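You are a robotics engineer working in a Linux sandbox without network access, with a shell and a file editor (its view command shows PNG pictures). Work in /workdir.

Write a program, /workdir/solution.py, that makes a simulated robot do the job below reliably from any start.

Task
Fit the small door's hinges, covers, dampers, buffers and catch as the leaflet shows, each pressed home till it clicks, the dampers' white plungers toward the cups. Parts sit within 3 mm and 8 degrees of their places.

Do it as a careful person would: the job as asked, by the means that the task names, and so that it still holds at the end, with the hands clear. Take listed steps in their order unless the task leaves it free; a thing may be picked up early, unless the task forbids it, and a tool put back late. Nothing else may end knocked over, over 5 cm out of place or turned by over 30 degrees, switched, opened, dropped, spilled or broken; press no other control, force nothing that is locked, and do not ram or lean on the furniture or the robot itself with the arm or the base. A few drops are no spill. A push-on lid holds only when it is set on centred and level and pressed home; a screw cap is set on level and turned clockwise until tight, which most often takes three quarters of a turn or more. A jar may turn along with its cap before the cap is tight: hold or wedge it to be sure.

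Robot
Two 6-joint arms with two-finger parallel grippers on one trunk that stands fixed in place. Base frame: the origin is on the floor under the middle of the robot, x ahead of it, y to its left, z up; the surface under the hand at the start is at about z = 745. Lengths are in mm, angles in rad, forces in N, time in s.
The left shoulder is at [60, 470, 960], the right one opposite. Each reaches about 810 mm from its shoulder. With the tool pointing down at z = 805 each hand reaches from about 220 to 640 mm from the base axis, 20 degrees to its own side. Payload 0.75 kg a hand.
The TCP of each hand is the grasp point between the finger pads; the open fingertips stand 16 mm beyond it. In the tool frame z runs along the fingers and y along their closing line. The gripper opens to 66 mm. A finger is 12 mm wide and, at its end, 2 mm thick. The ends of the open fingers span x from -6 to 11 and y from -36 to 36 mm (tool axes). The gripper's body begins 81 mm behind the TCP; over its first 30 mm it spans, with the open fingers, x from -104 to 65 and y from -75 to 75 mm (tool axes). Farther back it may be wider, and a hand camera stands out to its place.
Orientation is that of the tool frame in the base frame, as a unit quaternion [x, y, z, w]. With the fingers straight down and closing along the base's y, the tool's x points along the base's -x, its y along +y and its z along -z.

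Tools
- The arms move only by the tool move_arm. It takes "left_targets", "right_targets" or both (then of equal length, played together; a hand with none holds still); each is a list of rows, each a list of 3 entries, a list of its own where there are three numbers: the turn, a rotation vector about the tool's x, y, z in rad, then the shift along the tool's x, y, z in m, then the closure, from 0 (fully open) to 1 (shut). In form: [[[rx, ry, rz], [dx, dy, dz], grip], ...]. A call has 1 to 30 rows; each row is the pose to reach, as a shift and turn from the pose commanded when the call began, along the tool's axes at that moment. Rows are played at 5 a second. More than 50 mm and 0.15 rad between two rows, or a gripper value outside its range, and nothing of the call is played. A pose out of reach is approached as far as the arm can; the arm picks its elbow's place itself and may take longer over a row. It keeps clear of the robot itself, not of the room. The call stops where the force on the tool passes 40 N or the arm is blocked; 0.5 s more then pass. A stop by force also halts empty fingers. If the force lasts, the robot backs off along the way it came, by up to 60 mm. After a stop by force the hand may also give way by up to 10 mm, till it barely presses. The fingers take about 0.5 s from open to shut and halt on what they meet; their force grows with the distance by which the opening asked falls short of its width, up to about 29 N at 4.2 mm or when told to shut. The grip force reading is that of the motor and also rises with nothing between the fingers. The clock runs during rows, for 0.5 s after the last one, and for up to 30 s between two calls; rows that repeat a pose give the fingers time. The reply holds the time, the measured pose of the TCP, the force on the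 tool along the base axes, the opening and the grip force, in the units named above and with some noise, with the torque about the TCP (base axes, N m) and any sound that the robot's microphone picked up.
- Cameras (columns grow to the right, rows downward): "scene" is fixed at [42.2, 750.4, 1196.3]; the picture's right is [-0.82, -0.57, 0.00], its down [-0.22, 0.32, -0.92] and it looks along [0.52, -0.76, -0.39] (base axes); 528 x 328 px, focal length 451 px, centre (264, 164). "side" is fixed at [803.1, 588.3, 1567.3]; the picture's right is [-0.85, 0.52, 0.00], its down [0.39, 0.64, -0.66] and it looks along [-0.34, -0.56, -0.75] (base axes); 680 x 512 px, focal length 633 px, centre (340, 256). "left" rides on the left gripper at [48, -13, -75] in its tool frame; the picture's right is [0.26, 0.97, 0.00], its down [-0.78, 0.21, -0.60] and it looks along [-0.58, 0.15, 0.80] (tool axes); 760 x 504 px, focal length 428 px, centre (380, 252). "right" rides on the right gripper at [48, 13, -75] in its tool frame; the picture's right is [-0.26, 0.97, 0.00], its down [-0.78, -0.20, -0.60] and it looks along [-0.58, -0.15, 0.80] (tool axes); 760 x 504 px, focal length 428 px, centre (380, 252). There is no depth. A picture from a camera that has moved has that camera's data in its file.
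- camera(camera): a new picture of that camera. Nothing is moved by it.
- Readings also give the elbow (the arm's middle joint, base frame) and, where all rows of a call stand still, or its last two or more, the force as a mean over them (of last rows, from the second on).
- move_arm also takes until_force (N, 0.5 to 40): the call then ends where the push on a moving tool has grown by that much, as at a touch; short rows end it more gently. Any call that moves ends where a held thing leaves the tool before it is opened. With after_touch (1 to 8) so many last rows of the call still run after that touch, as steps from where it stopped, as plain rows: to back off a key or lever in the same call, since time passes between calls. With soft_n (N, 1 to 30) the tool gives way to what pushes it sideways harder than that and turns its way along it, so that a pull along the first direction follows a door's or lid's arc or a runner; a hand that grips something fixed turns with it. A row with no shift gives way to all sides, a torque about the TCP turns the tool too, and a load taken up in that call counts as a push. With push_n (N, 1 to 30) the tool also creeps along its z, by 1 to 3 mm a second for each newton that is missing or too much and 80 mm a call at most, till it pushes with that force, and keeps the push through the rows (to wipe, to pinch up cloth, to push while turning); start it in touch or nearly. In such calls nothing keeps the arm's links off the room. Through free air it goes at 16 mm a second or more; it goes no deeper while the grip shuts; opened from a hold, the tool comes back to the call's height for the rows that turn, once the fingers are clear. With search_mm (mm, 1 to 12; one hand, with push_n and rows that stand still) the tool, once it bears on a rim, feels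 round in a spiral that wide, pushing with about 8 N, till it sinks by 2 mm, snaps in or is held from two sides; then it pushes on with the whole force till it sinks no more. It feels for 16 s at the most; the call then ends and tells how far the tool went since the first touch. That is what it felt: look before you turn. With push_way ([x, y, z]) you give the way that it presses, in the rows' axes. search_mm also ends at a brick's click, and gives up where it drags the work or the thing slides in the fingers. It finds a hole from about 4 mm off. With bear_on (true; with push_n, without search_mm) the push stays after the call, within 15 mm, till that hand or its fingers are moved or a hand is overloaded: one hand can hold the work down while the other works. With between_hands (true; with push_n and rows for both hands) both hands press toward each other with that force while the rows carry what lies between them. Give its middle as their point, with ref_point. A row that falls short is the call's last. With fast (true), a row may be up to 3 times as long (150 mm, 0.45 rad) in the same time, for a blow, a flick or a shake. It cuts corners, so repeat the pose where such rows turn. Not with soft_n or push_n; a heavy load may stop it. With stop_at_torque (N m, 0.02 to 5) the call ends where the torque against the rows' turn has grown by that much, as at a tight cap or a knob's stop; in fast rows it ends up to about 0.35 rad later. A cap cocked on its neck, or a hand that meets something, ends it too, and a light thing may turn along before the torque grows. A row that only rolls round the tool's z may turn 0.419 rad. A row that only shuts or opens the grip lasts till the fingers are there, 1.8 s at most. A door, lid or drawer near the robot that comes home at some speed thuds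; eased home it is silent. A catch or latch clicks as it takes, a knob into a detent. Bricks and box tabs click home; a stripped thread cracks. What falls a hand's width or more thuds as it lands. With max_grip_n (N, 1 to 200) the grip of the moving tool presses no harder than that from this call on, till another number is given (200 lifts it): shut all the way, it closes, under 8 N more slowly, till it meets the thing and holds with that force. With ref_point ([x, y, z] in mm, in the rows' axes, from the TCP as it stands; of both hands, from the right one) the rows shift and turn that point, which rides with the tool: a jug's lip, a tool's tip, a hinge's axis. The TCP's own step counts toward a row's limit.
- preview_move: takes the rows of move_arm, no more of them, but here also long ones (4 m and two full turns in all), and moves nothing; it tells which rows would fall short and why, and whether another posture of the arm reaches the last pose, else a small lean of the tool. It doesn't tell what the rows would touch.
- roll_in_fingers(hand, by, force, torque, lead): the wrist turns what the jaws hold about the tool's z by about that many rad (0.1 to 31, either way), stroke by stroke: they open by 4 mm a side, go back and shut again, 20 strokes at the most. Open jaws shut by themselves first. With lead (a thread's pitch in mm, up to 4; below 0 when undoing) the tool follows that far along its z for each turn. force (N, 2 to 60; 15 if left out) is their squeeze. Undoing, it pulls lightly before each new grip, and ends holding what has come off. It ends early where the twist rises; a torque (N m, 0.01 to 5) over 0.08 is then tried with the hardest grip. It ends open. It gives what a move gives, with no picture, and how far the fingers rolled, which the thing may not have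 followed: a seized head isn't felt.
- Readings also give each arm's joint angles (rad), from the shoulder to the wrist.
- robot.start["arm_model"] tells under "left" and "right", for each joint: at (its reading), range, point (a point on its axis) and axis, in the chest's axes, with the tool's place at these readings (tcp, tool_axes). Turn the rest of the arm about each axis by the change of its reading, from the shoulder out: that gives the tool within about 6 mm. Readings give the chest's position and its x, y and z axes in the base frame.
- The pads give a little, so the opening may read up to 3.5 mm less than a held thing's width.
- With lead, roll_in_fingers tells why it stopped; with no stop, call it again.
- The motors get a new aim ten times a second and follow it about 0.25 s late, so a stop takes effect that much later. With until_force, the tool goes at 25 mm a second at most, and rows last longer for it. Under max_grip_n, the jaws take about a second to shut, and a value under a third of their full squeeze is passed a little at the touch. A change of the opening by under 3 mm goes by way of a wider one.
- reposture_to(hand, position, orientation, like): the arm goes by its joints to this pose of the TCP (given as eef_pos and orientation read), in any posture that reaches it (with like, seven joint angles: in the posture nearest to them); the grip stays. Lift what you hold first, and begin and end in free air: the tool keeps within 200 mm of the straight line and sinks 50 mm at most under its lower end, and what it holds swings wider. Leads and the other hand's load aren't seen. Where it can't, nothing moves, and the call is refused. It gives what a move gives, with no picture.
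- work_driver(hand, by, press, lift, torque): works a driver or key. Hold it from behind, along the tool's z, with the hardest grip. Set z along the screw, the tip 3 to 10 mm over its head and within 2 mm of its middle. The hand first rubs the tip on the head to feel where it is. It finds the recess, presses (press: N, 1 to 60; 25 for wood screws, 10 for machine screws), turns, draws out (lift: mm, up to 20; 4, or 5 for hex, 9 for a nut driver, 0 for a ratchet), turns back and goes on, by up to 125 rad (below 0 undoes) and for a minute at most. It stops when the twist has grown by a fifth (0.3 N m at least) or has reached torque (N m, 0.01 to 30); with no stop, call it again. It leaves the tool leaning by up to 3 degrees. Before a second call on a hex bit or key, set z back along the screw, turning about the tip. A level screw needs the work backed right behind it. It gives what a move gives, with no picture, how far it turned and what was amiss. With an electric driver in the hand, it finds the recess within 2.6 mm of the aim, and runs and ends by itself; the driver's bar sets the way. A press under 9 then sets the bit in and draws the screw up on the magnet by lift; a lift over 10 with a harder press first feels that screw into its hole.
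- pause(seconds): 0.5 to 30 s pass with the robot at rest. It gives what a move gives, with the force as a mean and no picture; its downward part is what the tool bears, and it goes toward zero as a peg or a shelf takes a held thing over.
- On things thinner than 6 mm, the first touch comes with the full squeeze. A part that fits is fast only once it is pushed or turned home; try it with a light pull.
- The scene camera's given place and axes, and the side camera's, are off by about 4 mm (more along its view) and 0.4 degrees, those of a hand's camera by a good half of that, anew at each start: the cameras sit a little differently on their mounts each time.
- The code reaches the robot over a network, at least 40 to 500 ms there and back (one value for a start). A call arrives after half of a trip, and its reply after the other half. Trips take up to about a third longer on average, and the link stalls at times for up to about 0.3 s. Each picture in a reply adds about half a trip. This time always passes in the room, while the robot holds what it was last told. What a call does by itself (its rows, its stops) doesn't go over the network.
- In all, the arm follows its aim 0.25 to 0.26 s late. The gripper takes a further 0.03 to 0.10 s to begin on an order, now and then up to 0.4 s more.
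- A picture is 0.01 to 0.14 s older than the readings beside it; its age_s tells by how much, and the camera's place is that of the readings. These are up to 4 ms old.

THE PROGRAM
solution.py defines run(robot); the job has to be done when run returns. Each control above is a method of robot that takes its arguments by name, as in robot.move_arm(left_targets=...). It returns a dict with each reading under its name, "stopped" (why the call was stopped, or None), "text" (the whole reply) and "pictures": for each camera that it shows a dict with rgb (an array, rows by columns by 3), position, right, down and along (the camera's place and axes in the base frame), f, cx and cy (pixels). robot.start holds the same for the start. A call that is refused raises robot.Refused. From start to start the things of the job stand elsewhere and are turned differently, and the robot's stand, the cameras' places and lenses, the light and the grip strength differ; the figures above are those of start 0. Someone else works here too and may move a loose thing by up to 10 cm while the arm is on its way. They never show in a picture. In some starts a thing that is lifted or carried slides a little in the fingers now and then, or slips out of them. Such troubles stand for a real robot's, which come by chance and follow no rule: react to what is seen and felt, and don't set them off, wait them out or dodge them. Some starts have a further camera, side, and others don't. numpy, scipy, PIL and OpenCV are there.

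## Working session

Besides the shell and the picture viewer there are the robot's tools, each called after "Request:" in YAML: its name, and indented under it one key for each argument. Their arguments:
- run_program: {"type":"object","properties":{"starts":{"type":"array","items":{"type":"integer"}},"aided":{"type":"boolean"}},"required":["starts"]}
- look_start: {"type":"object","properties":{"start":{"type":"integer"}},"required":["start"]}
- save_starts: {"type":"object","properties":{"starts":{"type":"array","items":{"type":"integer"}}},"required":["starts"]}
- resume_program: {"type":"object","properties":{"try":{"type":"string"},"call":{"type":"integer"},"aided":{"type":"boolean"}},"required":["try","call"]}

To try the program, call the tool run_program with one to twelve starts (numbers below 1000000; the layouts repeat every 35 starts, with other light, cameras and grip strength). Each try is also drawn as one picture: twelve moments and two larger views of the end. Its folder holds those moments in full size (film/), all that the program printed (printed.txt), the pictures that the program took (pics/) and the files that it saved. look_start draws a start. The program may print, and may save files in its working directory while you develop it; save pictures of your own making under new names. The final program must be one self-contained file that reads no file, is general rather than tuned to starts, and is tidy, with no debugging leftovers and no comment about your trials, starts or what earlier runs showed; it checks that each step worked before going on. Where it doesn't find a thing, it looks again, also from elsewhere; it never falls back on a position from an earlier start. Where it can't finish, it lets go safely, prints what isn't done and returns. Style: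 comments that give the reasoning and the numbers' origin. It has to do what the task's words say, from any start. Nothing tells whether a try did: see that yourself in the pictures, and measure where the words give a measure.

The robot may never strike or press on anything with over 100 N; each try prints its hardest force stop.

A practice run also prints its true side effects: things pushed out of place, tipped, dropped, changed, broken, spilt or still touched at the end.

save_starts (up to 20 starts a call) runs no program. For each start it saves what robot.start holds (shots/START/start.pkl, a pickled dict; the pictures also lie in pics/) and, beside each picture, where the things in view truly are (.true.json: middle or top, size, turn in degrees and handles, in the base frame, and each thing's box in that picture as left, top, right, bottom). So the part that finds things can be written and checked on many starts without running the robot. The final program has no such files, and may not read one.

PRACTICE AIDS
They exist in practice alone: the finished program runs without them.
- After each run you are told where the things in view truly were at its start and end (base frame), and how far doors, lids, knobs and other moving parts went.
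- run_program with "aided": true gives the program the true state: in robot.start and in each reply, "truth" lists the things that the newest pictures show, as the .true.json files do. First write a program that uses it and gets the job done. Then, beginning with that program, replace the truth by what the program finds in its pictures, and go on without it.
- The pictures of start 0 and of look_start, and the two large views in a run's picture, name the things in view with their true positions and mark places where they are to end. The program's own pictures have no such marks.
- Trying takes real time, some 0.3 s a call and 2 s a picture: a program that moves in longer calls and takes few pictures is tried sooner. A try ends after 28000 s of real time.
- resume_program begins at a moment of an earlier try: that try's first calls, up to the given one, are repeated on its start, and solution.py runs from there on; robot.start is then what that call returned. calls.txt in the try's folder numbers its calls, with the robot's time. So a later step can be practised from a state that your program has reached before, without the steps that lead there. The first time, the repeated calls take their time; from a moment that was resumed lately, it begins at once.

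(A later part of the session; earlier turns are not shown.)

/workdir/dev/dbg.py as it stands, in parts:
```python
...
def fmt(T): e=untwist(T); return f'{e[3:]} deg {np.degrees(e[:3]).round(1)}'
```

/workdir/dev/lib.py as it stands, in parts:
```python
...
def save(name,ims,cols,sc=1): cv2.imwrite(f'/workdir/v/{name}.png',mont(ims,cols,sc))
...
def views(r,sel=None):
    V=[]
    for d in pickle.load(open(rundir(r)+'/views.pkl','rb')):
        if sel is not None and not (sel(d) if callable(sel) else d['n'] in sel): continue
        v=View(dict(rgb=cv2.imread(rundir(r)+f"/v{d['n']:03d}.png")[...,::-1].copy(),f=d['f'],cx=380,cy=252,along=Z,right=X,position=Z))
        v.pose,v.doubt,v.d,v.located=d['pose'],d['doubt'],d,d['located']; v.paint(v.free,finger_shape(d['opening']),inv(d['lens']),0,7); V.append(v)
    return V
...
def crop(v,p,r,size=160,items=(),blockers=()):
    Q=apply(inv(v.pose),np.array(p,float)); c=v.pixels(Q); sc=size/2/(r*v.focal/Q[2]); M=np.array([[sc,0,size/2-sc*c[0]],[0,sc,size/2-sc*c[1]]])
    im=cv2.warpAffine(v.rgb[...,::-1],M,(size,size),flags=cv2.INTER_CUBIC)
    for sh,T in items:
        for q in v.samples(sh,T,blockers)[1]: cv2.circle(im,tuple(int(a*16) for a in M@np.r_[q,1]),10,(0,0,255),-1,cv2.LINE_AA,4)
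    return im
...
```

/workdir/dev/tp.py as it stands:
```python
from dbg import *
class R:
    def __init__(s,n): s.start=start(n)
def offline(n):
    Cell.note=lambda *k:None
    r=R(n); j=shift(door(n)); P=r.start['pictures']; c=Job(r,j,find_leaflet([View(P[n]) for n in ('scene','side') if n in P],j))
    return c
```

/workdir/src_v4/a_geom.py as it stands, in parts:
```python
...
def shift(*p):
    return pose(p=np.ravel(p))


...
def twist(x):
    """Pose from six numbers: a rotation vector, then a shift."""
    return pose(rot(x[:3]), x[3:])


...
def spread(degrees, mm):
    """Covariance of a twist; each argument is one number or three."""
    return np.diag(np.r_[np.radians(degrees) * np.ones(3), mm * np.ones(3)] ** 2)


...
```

Request:
run_program:
  starts: [43,39,47,55,38,35]

```text
start 43: the program ran to its end; ended at 1217 s after 984 calls; force stops 0; side effects: none; picture: runs/022_start43/film.png
truly, at the start (base frame, mm): press-in hinge middle [640.0, 344.0, 762.0], turned 55.0 degrees; press-in hinge middle [439.0, -240.0, 767.0], turned -87.0 degrees; cup cover middle [620.0, 225.0, 768.0], turned -90.0 degrees; cup cover middle [620.0, -265.0, 768.0], turned -90.0 degrees; hinge damper middle [436.0, -22.0, 767.0], turned -147.0 degrees; hinge damper middle [671.0, -411.0, 755.0], turned 135.0 degrees; door buffer middle [504.0, 366.0, 754.0], turned -137.0 degrees; door buffer middle [689.0, -323.0, 766.0], turned -11.0 degrees; magnet catch middle [585.0, -373.0, 766.0], turned 54.0 degrees
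truly, at the end (base frame, mm): press-in hinge middle [481.0, 57.0, 785.0], turned -90.0 degrees; press-in hinge middle [481.0, -163.0, 785.0], turned -90.0 degrees; cup cover middle [524.0, 57.0, 780.0], turned -90.0 degrees; cup cover middle [524.0, -163.0, 780.0], turned -90.0 degrees; hinge damper middle [472.0, 57.0, 805.0], turned -90.0 degrees; hinge damper middle [472.0, -163.0, 805.0], turned -90.0 degrees; door buffer middle [657.0, 102.0, 777.0], turned 155.0 degrees; door buffer middle [657.0, -208.0, 777.0], turned 35.0 degrees; magnet catch middle [657.0, -53.0, 776.0], turned 30.0 degrees

start 39: the program ran to its end; ended at 1634 s after 1216 calls; force stops 0; side effects: none; picture: runs/022_start39/film.png
truly, at the start (base frame, mm): press-in hinge middle [386.0, -82.0, 767.0], turned -36.0 degrees; press-in hinge middle [388.0, -355.0, 762.0], turned 94.0 degrees; cup cover middle [570.0, 175.0, 768.0], turned -90.0 degrees; cup cover middle [570.0, -315.0, 768.0], turned -90.0 degrees; hinge damper middle [418.0, 250.0, 767.0], turned -17.0 degrees; hinge damper middle [487.0, -448.0, 755.0], turned 95.0 degrees; door buffer middle [531.0, 316.0, 754.0], turned -84.0 degrees; door buffer middle [415.0, -180.0, 766.0], turned -140.0 degrees; magnet catch middle [709.0, -301.0, 754.0], turned -102.0 degrees; door jig board middle [520.0, -70.0, 763.0], turned -90.0 degrees; small cabinet door middle [553.0, -70.0, 766.0], turned -90.0 degrees
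truly, at the end (base frame, mm): press-in hinge middle [450.0, -180.0, 785.0], turned -90.0 degrees; press-in hinge middle [451.0, 40.0, 785.0], turned -90.0 degrees; cup cover middle [493.0, 40.0, 780.0], turned -90.0 degrees; cup cover middle [493.0, -180.0, 780.0], turned -90.0 degrees; hinge damper middle [441.0, 40.0, 805.0], turned -90.0 degrees; hinge damper middle [441.0, -180.0, 805.0], turned -90.0 degrees; door buffer middle [626.0, -225.0, 777.0], turned -148.0 degrees; door buffer middle [626.0, 85.0, 777.0], turned -42.0 degrees; magnet catch middle [626.0, -70.0, 776.0], turned -178.0 degrees

start 47: the program ran to its end; ended at 962 s after 566 calls; force stops 0; side effects: none; picture: runs/022_start47/film.png
truly, at the start (base frame, mm): press-in hinge middle [365.0, 31.0, 759.0], turned 5.0 degrees; press-in hinge middle [363.0, -79.0, 759.0], turned 179.0 degrees; cup cover middle [570.0, 225.0, 768.0], turned -90.0 degrees; cup cover middle [570.0, -265.0, 768.0], turned -90.0 degrees; hinge damper middle [550.0, 374.0, 755.0], turned -135.0 degrees; hinge damper middle [692.0, -325.0, 755.0], turned 75.0 degrees; door buffer middle [385.0, 358.0, 754.0], turned -173.0 degrees; door buffer middle [454.0, -443.0, 754.0], turned -157.0 degrees; magnet catch middle [506.0, -361.0, 766.0], turned 161.0 degrees; door jig board middle [520.0, -20.0, 763.0], turned -90.0 degrees; small cabinet door middle [553.0, -20.0, 766.0], turned -90.0 degrees
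truly, at the end (base frame, mm): press-in hinge middle [449.0, -130.0, 785.0], turned -90.0 degrees; press-in hinge middle [449.0, 90.0, 785.0], turned -90.0 degrees; cup cover middle [315.0, -253.0, 749.0], turned 30.0 degrees; cup cover middle [492.0, 90.0, 780.0], turned -90.0 degrees; hinge damper middle [550.0, 374.0, 755.0], turned -135.0 degrees; hinge damper middle [692.0, -325.0, 755.0], turned 75.0 degrees; door buffer middle [385.0, 358.0, 754.0], turned -173.0 degrees; door buffer middle [454.0, -443.0, 754.0], turned -157.0 degrees; magnet catch middle [506.0, -361.0, 766.0], turned 161.0 degrees

start 55: the program ran to its end; ended at 1451 s after 882 calls; force stops 0; side effects: none; picture: runs/022_start55/film.png
truly, at the start (base frame, mm): press-in hinge middle [410.0, 380.0, 767.0], turned -101.0 degrees; press-in hinge middle [732.0, -244.0, 761.0], turned 11.0 degrees; cup cover middle [620.0, 325.0, 768.0], turned -90.0 degrees; cup cover middle [620.0, -165.0, 768.0], turned -90.0 degrees; hinge damper middle [472.0, 475.0, 757.0], turned -129.0 degrees; hinge damper middle [464.0, -67.0, 767.0], turned -115.0 degrees; door buffer middle [623.0, 456.0, 754.0], turned 49.0 degrees; door buffer middle [473.0, -246.0, 766.0], turned -161.0 degrees; magnet catch middle [590.0, -340.0, 754.0], turned -81.0 degrees; door jig board middle [570.0, 80.0, 763.0], turned -90.0 degrees; small cabinet door middle [603.0, 80.0, 766.0], turned -90.0 degrees
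truly, at the end (base frame, mm): press-in hinge middle [500.0, 190.0, 785.0], turned -90.0 degrees; press-in hinge middle [501.0, -30.0, 785.0], turned -90.0 degrees; cup cover middle [542.0, 190.0, 780.0], turned -90.0 degrees; cup cover middle [543.0, -30.0, 780.0], turned -90.0 degrees; hinge damper middle [491.0, -30.0, 805.0], turned -90.0 degrees; hinge damper middle [490.0, 190.0, 805.0], turned -90.0 degrees; door buffer middle [675.0, 235.0, 777.0], turned -11.0 degrees; door buffer middle [677.0, -75.0, 777.0], turned 143.0 degrees; magnet catch middle [676.0, 80.0, 776.0], turned 72.0 degrees

start 38: the program ran to its end; ended at 1191 s after 897 calls; force stops 0; side effects: none; picture: runs/022_start38/film.png
truly, at the start (base frame, mm): press-in hinge middle [378.0, 165.0, 767.0], turned -121.0 degrees; press-in hinge middle [395.0, -113.0, 770.0], turned 40.0 degrees; cup cover middle [570.0, 225.0, 768.0], turned -90.0 degrees; cup cover middle [570.0, -265.0, 768.0], turned -90.0 degrees; hinge damper middle [508.0, 226.0, 772.0], turned -173.0 degrees; hinge damper middle [390.0, -361.0, 767.0], turned -116.0 degrees; door buffer middle [351.0, 304.0, 754.0], turned -141.0 degrees; door buffer middle [429.0, -198.0, 766.0], turned -110.0 degrees; magnet catch middle [406.0, -413.0, 754.0], turned -155.0 degrees; door jig board middle [520.0, -20.0, 763.0], turned -90.0 degrees; small cabinet door middle [553.0, -20.0, 766.0], turned -90.0 degrees
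truly, at the end (base frame, mm): press-in hinge middle [449.0, 90.0, 785.0], turned -90.0 degrees; press-in hinge middle [449.0, -130.0, 785.0], turned -91.0 degrees; cup cover middle [492.0, 90.0, 780.0], turned -90.0 degrees; cup cover middle [492.0, -131.0, 780.0], turned -90.0 degrees; hinge damper middle [440.0, 90.0, 805.0], turned -90.0 degrees; hinge damper middle [440.0, -130.0, 805.0], turned -89.0 degrees; door buffer middle [625.0, -175.0, 777.0], turned 151.0 degrees; door buffer middle [625.0, 135.0, 777.0], turned 25.0 degrees; magnet catch middle [625.0, -20.0, 776.0], turned -19.0 degrees

start 35: the program ran to its end; ended at 974 s after 651 calls; force stops 0; side effects: none; picture: runs/022_start35/film.png
truly, at the start (base frame, mm): press-in hinge middle [576.0, 314.0, 759.0], turned -77.0 degrees; press-in hinge middle [444.0, -304.0, 770.0], turned -179.0 degrees; cup cover middle [620.0, 175.0, 768.0], turned -90.0 degrees; cup cover middle [620.0, -315.0, 768.0], turned -90.0 degrees; hinge damper middle [431.0, 267.0, 767.0], turned 117.0 degrees; hinge damper middle [777.0, -327.0, 755.0], turned -155.0 degrees; door buffer middle [463.0, 213.0, 766.0], turned -119.0 degrees; door buffer middle [689.0, -393.0, 766.0], turned 123.0 degrees; magnet catch middle [539.0, -366.0, 766.0], turned -172.0 degrees; door jig board middle [570.0, -70.0, 763.0], turned -90.0 degrees; small cabinet door middle [603.0, -70.0, 766.0], turned -90.0 degrees
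truly, at the end (base frame, mm): press-in hinge middle [499.0, 40.0, 785.0], turned -89.0 degrees; press-in hinge middle [499.0, -180.0, 785.0], turned -90.0 degrees; cup cover middle [542.0, 41.0, 780.0], turned -90.0 degrees; cup cover middle [542.0, -179.0, 780.0], turned -90.0 degrees; hinge damper middle [490.0, 40.0, 805.0], turned -90.0 degrees; hinge damper middle [832.0, -316.0, 755.0], turned -156.0 degrees; door buffer middle [463.0, 213.0, 766.0], turned -119.0 degrees; door buffer middle [689.0, -393.0, 766.0], turned 124.0 degrees; magnet catch middle [539.0, -366.0, 766.0], turned -171.0 degrees
```

```bash
cd /workdir/dev; cat > sum.py <<'E'
import sys,re,glob
for d in sorted(glob.glob(f'/workdir/runs/{sys.argv[1]}_start*')):
    o=''
    for l in open(d+'/log.txt'):
        w=l.split()
        if l.startswith('=='):
            if w[-5]=='1': o+='\n   '+''.join(x[0].upper() if x in('left','right') else x[:3] for x in w[1:-5])+':'
            else: o+=' |'
        elif '* inserted' in l: o+=' '+('S' if 'snap' in l else 'h' if 'True' in l else 'x')+('P' if 'pop' in l else '')
        elif '* move' in l: o+=' '+w[3][0]+w[4]+('' if w[5]=='True' else '>')+('' if '[0. 0. 0.]' in l else '~')
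        elif '* poked' in l: o+=' k'+('S' if 'snap' in l else '')
        elif '>>' in l and 'pop' in l: o+=' POP'
        elif '>>' in l and 'snap' not in l: o+=' <'+l[8:40].strip()+'>'
        elif 'setback' in l: o+=' !'+l.split('setback:')[1].strip().replace('the ','')[:24]
        elif 'RESULT' in l: o+=' ok' if 'True' in l else ' no'
        elif 'JIG SLID' in l: o+=' SLID'
        elif '* survey' in l: o+=' sv%d'%l.count("('")
        elif l.startswith(('Not done','All parts','Traceback')): o+='\n   '+l.strip()[:60]
    print(d.split('/')[-1],o.replace('\n   ','; '))
E
python3 sum.py 022
```

```text
022_start35 ; Lhin: sv9 l1.6 S ok; Rhin: r2.2 S ok; Lcov: l2.7 !fingers missed cover | l2.9 !fingers missed cover | l4.6 S POP no | kS ok | k ok; Rcov: r0.9 S ok; Ldam: l0.3 !damper does not sit squa | <stopped in row 1 (left hand): th> l1.0 S ok; Rdam: r18.2>~ !damper has moved | !damper is not where it w | sv9 !no way to take damper | !no way to take damper | !no way to take damper | !no way to take damper | !no way to take damper | !no way to take damper | !no way to take damper | !no way to take damper | !no way to take damper | !no way to take damper | !no way to take damper | !no way to take damper | !no way to take damper | !no way to take damper; Not done: the right damper, the left buffer, the right buffe |
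022_start38 ; Lhin: sv9 l1.2 S ok; Rhin: r0.2 S ok; Lcov: l1.1 S POP no | kS ok | k ok; Rcov: r0.7 S ok; Ldam: l0.1 S ok; Rdam: r0.1 S ok; Lbuf: r9.3> | l1.7 S POP no | kS ok; Rbuf: l20.4> | r9.9> | r3.7 h <right hand out of reach, approac> !arm fell short | kS ok; cat: r3.9 h <right hand out of reach, approac> !arm fell short | kS ok; All parts are home. |
022_start39 ; Lhin: sv9 r3.9 S ok; Rhin: r9.9> | r0.5 S ok; Lcov: l1.0 S ok; Rcov: r0.8 h h h h h h no | k no | k no | r1.7 h h h h h h no | kS ok; Ldam: l0.1 S ok; Rdam: r0.9 S ok; Lbuf: l2.2 S POP no | kS ok; Rbuf: l8.8> | !buffer is not where it w | sv9 r10.2> | r3.8 h no | kS ok; cat: r15.2> | r2.6 S ok; All parts are home. |
022_start43 ; Lhin: sv9 l6.9> | l0.7 S ok; Rhin: r1.1 S ok; Lcov: l1.8 !cover has slid too far i | l7.7 S ok; Rcov: r1.3 h h h h h h no | kS ok; Ldam: l0.5 S ok; Rdam: r1.2 S ok; Lbuf: l2.9 S ok; Rbuf: r2.4 h no | kS ok; cat: SLID SLID r4.8 h no | kS ok; All parts are home. |
022_start47 ; Lhin: sv9 l0.6 S ok; Rhin: r0.4 S ok; Lcov: l2.7 <stopped in row 9 (left hand): th> !stopped in row 9 (left h | sv9 r8.2> | l7.8~ S ok; Rcov: l16.4>~ | r0.7 x x x x x x !cover does not enter | !no clear way | !no clear way | !no clear way | !no clear way | !no clear way | !no clear way | !no clear way | !no clear way | !no clear way | !no clear way | !no clear way | !no clear way | !no clear way | !no clear way; Not done: the right cover, the left damper, the right damper |
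022_start55 ; Lhin: sv9 l1.4 S ok; Rhin: r6.9> | r73.4>~ | r1.5 S ok; Lcov: l0.8 S ok; Rcov: r4.6 S ok; Ldam: l0.1 S ok; Rdam: l11.9> | r1.0 S ok; Lbuf: l1.6 x S ok; Rbuf: r4.2 h no | kS ok; cat: r11.2> | l4.5 S ok; All parts are home. |
```

```bash
cd /workdir/runs; sed -n '/== left cover 1/,/== left cover 3/p' 022_start47/log.txt | grep -v -E "^ +(low|prs)" | cut -c1-330 | head -40; echo; sed -n '/== left damper 1/,/== left damper 3/p' 022_start35/log.txt | grep -v -E "^ +(low|prs|look)" | cut -c1-330 | head -16
```

```text
== left cover 1 calls 152 cpu 34
 * room [0.46 0.02]
  look 30 left cover 1 left 170 0.83 res [0.03 0.01 0.01] [-0.01  0.02  0.04]
  look 31 left cover 1 left 74 0.84 res [ 0.01 -0.01  0.01] [ 0.   -0.27 -0.09]
  look 32 left cover 1 left 173 0.85 res [ 0.03  0.03 -0.06] [ 0.15 -0.19  0.17]
 * located cover 0.74 [65. 84. 72.] [0.3 1.4] [ 16.07 245.2  -10.43] deg [ 21.4   0.8 178.5]
 * move cover left 2.7 True 305 skew [0. 0. 0.] leans 17.0 10.0
  look 33 left cover 1 left 177 0.88 res [ 0.    0.   -0.02] [ 0.07 -0.09  0.05]
 * last look [65. 83. 73. 81.] [100.  96. 103. 112.] [-0.04 -0.02  0.08] deg [-0.1  0.8  0.1]
 * closed 16.4 16.8
   >> ['stopped in row 9 (left hand): the held thing left the tool; the commanded pose is now the measured one']
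setback: stopped in row 9 (left hand): the held thing left the tool; the commanded pose is now the measured one
== left cover 2 calls 172 cpu 37
 * in free_hands the part slipped out
  look 34 left cover 2 left 396 0.9 res [-0.01  0.01 -0.01] [ 0.14  0.18 -0.11]
  look 35 left cover 2 left 379 0.93 res [0.03 0.02 0.  ] [0.06 0.   0.14]
  look 36 left cover 2 left 296 0.85 res [ 0.03 -0.04 -0.02] [-0.11 -0.08 -0.01]
  look 37 left cover 2 left 203 0.84 res [-0.01  0.02  0.02] [ 0.06 -0.02 -0.01]
  look 38 left cover 2 left 132 0.81 res [-0.04 -0.02 -0.02] [-0.05  0.08 -0.03]
  look 39 left cover 2 left 250 0.87 res [-0.04 -0.03  0.01] [-0.07  0.09 -0.05]
  look 40 left cover 2 left 363 0.93 res [ 0.01  0.05 -0.02] [ 0.1  -0.04 -0.05]
  look 41 left cover 2 left 519 0.87 res [-0.02  0.06 -0.01] [0.12 0.08 0.09]
  look 42 left cover 2 right 328 0.95 res [ 0.02 -0.   -0.04] [-0.    0.03  0.02]
  look 43 left cover 2 right 433 0.95 res [0.03 0.   0.08] [ 0.04 -0.11 -0.08]
  look 44 left cover 2 right 326 0.9 res [-0.09 -0.04  0.07] [-0.06  0.28 -0.01]
  look 45 left cover 2 right 239 0.78 res [0.05 0.02 0.01] [ 0.02 -0.16 -0.04]
  look 46 left cover 2 right 248 0.84 res [-0.03  0.01 -0.03] [-0.02  0.03 -0.03]
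  look 47 left cover 2 right 212 0.92 res [-0.01  0.01  0.03] [0.01 0.01 0.09]
 * survey [('damper', [139.0, -305.0, -20.0]), ('damper', [-3.0, 394.0, -20.0]), ('hinge', [-103.0, 110.0, 8.0]), ('hinge', [-103.0, -110.0, 8.0]), ('cover', [17.0, -245.0, -8.0]), ('catch', [-46.0, -341.0, -10.0]), ('buffer', [-99.0, -423.0, -22.0]), ('buffer', [-168.0, 378.0, -22.0]), ('cover', [50.0, 232.0, -15.0])]
 * room [0.46 0.02]
  look 48 left cover 2 right 376 0.89 res [-0.   -0.05  0.  ] [-0.    0.02 -0.12]
  look 49 left cover 2 right 193 0.94 res [ 0.    0.02 -0.01] [ 0.09  0.   -0.14]
  look 50 left cover 2 right 304 0.94 res [-0.   -0.01  0.02] [-0.09 -0.01 -0.12]
 * located cover 0.83 [ 75. 104.  95.] [0.1 0.5] [  16.87 -245.02   -9.83] deg [  -2.5   -0.  -180. ]
 * move cover right 8.2 False 290 skew [0. 0. 0.] leans 2.0 0.0
  look 51 left cover 2 right 182 0.88 res [-0.01  0.02  0.02] [0.02 0.08 0.04]
 * last look [ 75. 105.  95.  95.] [ 98. 118. 115. 102.] [0.01 0.01 0.01] deg [ 0.  0. -0.]
 * closed 16.0 16.8
  look 52 left cover 2 right 3 0.75 res [0. 0. 0.] [0. 0. 0.]
 * hold cover [0.98] [91.] [0.25 0.78 1.46] deg [ 0.6 -0.1 -0.7] [0.31 0.74 0.44] 16.0

== left damper 1 calls 326 cpu 40
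 * room [0.43 0.16]
 * located damper 0.79 [62. 65. 81.] [0.4 0.8] [-167.03  339.77  -10.96] deg [   0.4    0.2 -152.7]
 * move damper left 0.3 True 139 skew [0. 0. 0.] leans 10.0 10.0
 * slid? 5.346778020945004 0.5940864467716671 (np.float64(5.663743982263588), np.float64(0.6293048869181764)) [0.47 0.33 0.  ] deg [ 0.  -0.   0.1]
 * last look [ 61.  66.  81. 140.] [ 84.  80. 101. 152.] [ 0.06 -0.    0.08] deg [ 0.1 -0.  -0.1]
 * closed 23.3 24.4
 * hold damper [0.46 0.45] [135.  32.] [ 0.56  2.88 -1.99] deg [ 0.6 18.  -1.3] [0.16 0.25 0.28] 23.0
 * firm [0.32 0.29] [ 0.43 -0.17 -0.29] deg [ 0.2 -0.  -0.2]
setback: the damper does not sit squarely in the fingers
== left damper 2 calls 354 cpu 46
 * slid? 2.6070989115851897 0.47401798392457994 (np.float64(4.294283828774188), np.float64(0.7807788779589433)) [ 0.48 -0.    0.  ] deg [ 0. -0. -0.]
 * hold damper [0.95] [132.] [ 0.46  2.43 -5.02] deg [-0.2  0.7  0.4] [0.31 0.31 0.33] 23.0
 * firm [0.11] [ 0.23  0.15 -0.02] deg [-0.   0.   0.2]
   >> ['stopped in row 1 (left hand): the held thing left the tool; the commanded pose is now the measured one']
 * in free_hands stopped in row 1 (left hand): the held thing left the tool; the commanded pose is now the measured one
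```

View /workdir/runs/022_start47/film.png

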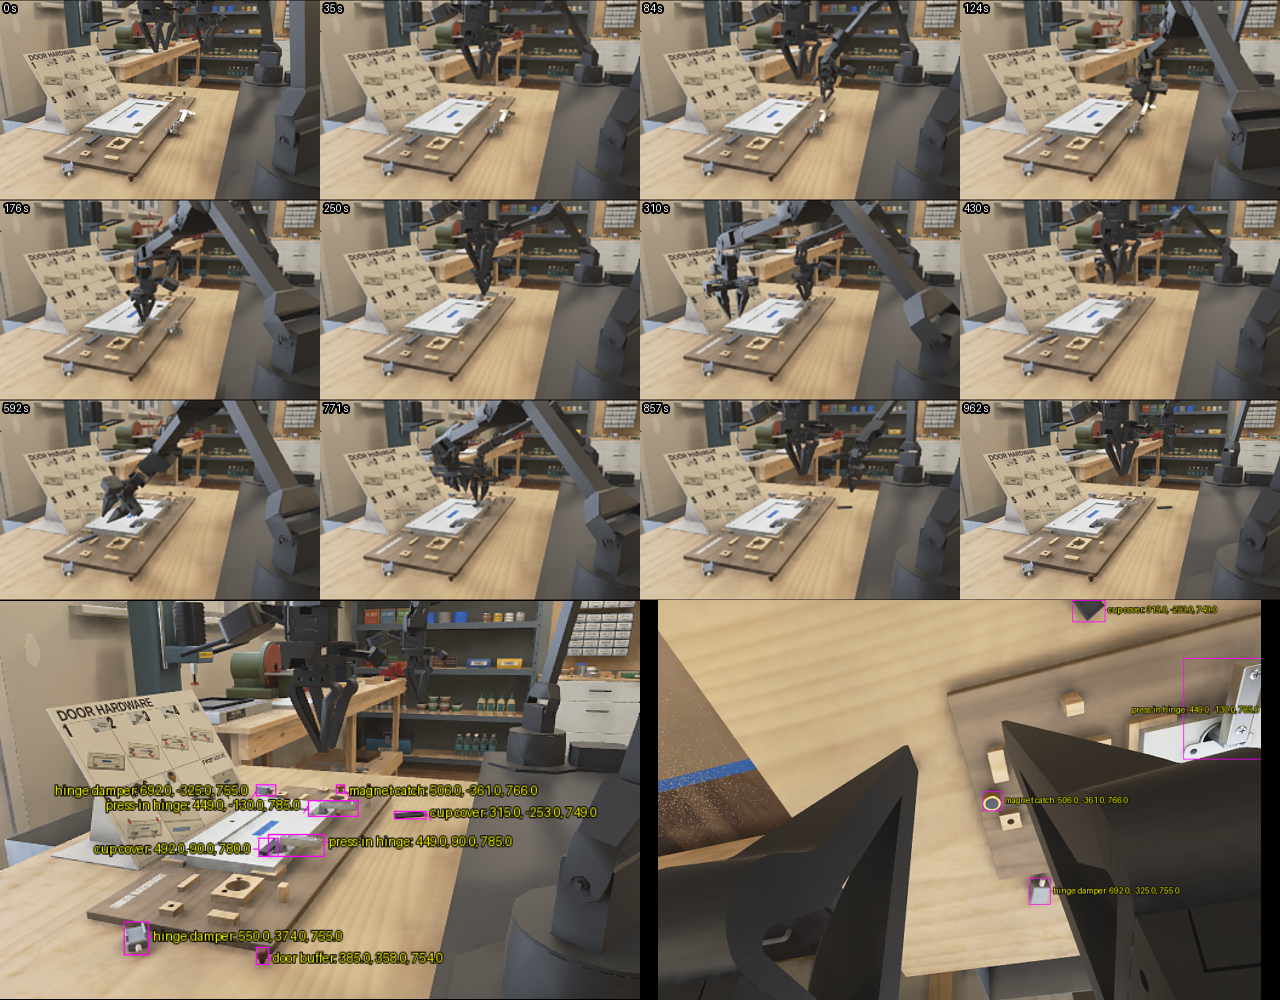

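```bash
cd /workdir/runs; sed -n '/== right cover 1 /,/== right cover 5 /p' 022_start47/log.txt | grep -v -E "^ +(low|prs|look)|last look|room|firm|slid\?" | cut -c1-200 | head -40; for s in 35 38 39 43 55; do grep -h "located cover" 022_start$s/log.txt | cut -c1-130; done
```

```text
== right cover 1 calls 285 cpu 50
 * located cover 0.72 [72. 76. 68.] [1.1 8.5] [ 49.26 231.43 -16.16] deg [  4.3  22.3 -19.7]
 * move cover left 16.4 False 298 skew [30.  0.  0.] leans 8.0 5.0
 * closed 16.0 16.8
 * hold cover [0.97] [92.] [ 0.11  1.34 -1.09] deg [-3.3 -0.8 -0.4] [0.3  0.54 0.43] 16.0
== right cover 2 calls 321 cpu 54
 * located cover 0.82 [81. 88. 85.] [0.7 0.4] [-214.6    -1.59  -28.02] deg [ -0.    0.5 179.3]
 * move cover right 0.7 True 305 skew [0. 0. 0.] leans 10.0 10.0
 * closed 16.0 16.8
 * hold cover [0.84 0.61] [93. 45.] [0.12 1.01 1.31] deg [-1.2 -0.3 -0. ] [0.12 0.22 0.3 ] 16.0
 * inserted cover 0 False set() [0.82 0.63 4.5 ] deg [ 0.2 -0.1 -0. ]
 * hold cover [0.91 0.37] [93. 45.] [-0.01  0.25  0.43] deg [-0.6 -0.4  0.1] [0.13 0.27 0.39] 16.0
 * inserted cover 1 False set() [1.99 2.51 4.88] deg [-0.9  0.7  0.1]
 * hold cover [0.94 0.46] [93. 46.] [-0.03 -0.18 -0.18] deg [0.7 0.2 0. ] [0.12 0.28 0.39] 16.0
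 * inserted cover 2 False set() [-1.18 -1.35  4.63] deg [-0.3  1.2  0.6]
 * hold cover [0.93 0.68] [94. 46.] [0.08 0.37 0.26] deg [-1.4  0.2  0.1] [0.13 0.2  0.28] 16.0
 * inserted cover 3 False set() [0.44 2.38 5.21] deg [-1.5 -0.4 -0.9]
 * hold cover [0.9  0.63] [94. 47.] [ 0.01 -0.07 -0.23] deg [-0.3 -0.1  0. ] [0.13 0.2  0.29] 16.0
 * inserted cover 4 False set() [ 0.27 -2.3   4.7 ] deg [-2.3 -0.   0. ]
 * hold cover [0.88 0.59] [93. 45.] [-0.03 -0.47 -0.6 ] deg [ 1.4  0.  -0.2] [0.13 0.21 0.3 ] 16.0
 * inserted cover 5 False set() [-0.93  0.21  4.4 ] deg [0.1 0.2 0. ]
setback: the cover does not enter
== right cover 3 calls 413 cpu 57
 * hold cover [0.99] [92.] [0.02 0.02 0.88] deg [ 1.6  0.1 -0. ] [0.3  0.55 0.46] 16.0
setback: no clear way
== right cover 4 calls 430 cpu 59
setback: no clear way
== right cover 5 calls 432 cpu 59
 * located cover 0.87 [78. 84. 93.] [0.3 4.9] [ 17.01 245.03  -9.77] deg [-0.  -0.6 -0. ]
 * located cover 0.87 [74. 73. 94.] [0.2 0.2] [ 16.98 245.05  -9.71] deg [-0.1 -0.4 -0. ]
 * located cover 0.85 [92. 76. 75.] [3.1 1.7] [ 19.52 246.8   -9.71] deg [-0.1 -0.5  1.7]
 * located cover 0.86 [82. 83. 77.] [0.2 2.7] [  16.92 -245.17   -9.95] deg [  1.8   0.1 180. ]
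 * located cover 0.81 [83. 82. 67.] [0.5 5.4] [ 16.82 244.81  -9.8 ] deg [  0.7   0.2 180. ]
 * located cover 0.81 [79. 89. 74.] [0.4 0.7] [  16.98 -245.19   -9.78] deg [-0.1  0.6  0. ]
 * located cover 0.89 [ 85. 101. 104.] [0.2 3.9] [ 16.9  245.05  -9.77] deg [  0.9   0.1 179.9]
 * located cover 0.81 [75. 85. 74.] [0.2 2.6] [  16.89 -245.06   -9.85] deg [-0.1  1.8  0. ]
 * located cover 0.84 [104.  65.  82.] [0.7 5.2] [ -59.66 -110.1     3.99] deg [  1.3   0.2 177.4]
 * located cover 0.88 [89. 90. 92.] [0.2 4.8] [ 16.83 245.01  -9.6 ] deg [-0.2 -0.3 -0. ]
 * located cover 0.86 [69. 94. 90.] [3.3 8.5] [-225.82  244.17  -29.53] deg [  17.2    4.9 -147.9]
 * located cover 0.83 [74. 88. 95.] [0.2 0.6] [  16.93 -245.11   -9.88] deg [-0.   1.1 -0. ]
 * located cover 0.81 [72. 83. 86.] [0.7 8.1] [ 17.02 245.22  -9.86] deg [   0.3   -0.1 -180. ]
 * located cover 0.75 [49. 86. 90.] [0.2 0.4] [  16.89 -244.88   -9.82] deg [0.3 1.4 0.2]
```

```bash
cd /workdir/dev; cat > t9.py <<'E'
from tp import *
V=views((22,47),(30,31,32,33)); bad=twist(np.r_[np.radians([21.4,.8,178.5]),16.07,245.2,-10.43]); good=shift(17,245,-9.8)
ims=[]
for T in (bad,good):
    f=Fit(COVER,T,V,(1,.7,.5),(T,spread(1,1))); print(f.share,f.matched,f.total,fmt(f.pose))
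    ims+=[crop(v,T[:3,3],42,330,[(COVER.shape,inv(v.pose)@f.pose)]) for v in V]
save('a',ims,4)
E
OMP_NUM_THREADS=1 python3 t9.py
```

```text
0.736015865206388 [64.52 83.81 71.39 82.95] [100.3   96.06 102.75 112.1 ] [ 16.11 245.22 -10.35] deg [ 20.9   0.6 178.7]
0.8034783266398858 [83.01 88.39 70.01 88.31] [ 99.14  96.83 100.55 113.85] [ 16.84 245.07  -9.78] deg [-0.  1. -0.]
```

View /workdir/v/a.png

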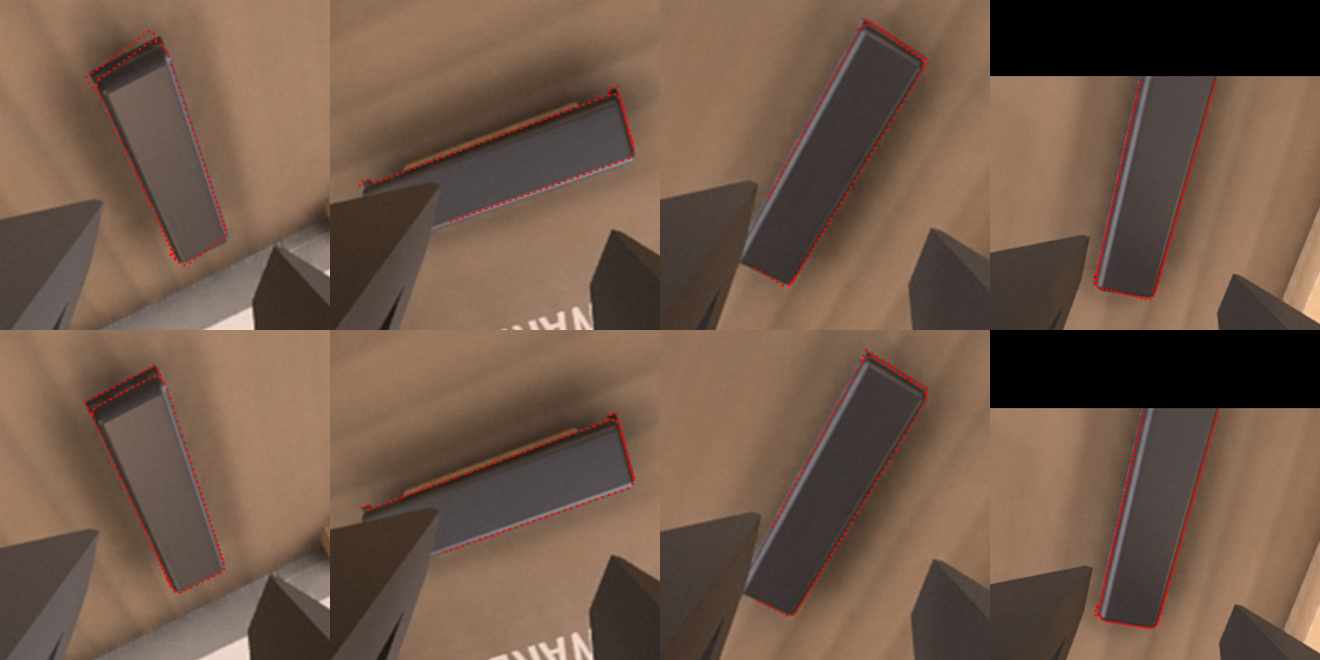

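```bash
cd /workdir; ls; wc src/*
```

```text
__pycache__
dev
mont.py
pics
runs
shots
solution.py
src
src_v0
src_v1
src_v2
src_v3
src_v4
start0
summ.py
summ.txt
v
   191    934   6756 src/a_geom.py
   201   1506   9996 src/b_models.py
   244   1836  14268 src/c_view.py
   321   2477  18539 src/d_arm.py
   198   1471  11063 src/e_parts.py
   178   1359   9237 src/f_plan.py
   225   1440  11820 src/g_cell.py
   506   3498  28031 src/i_job.py
  2064  14521 109710 total
```

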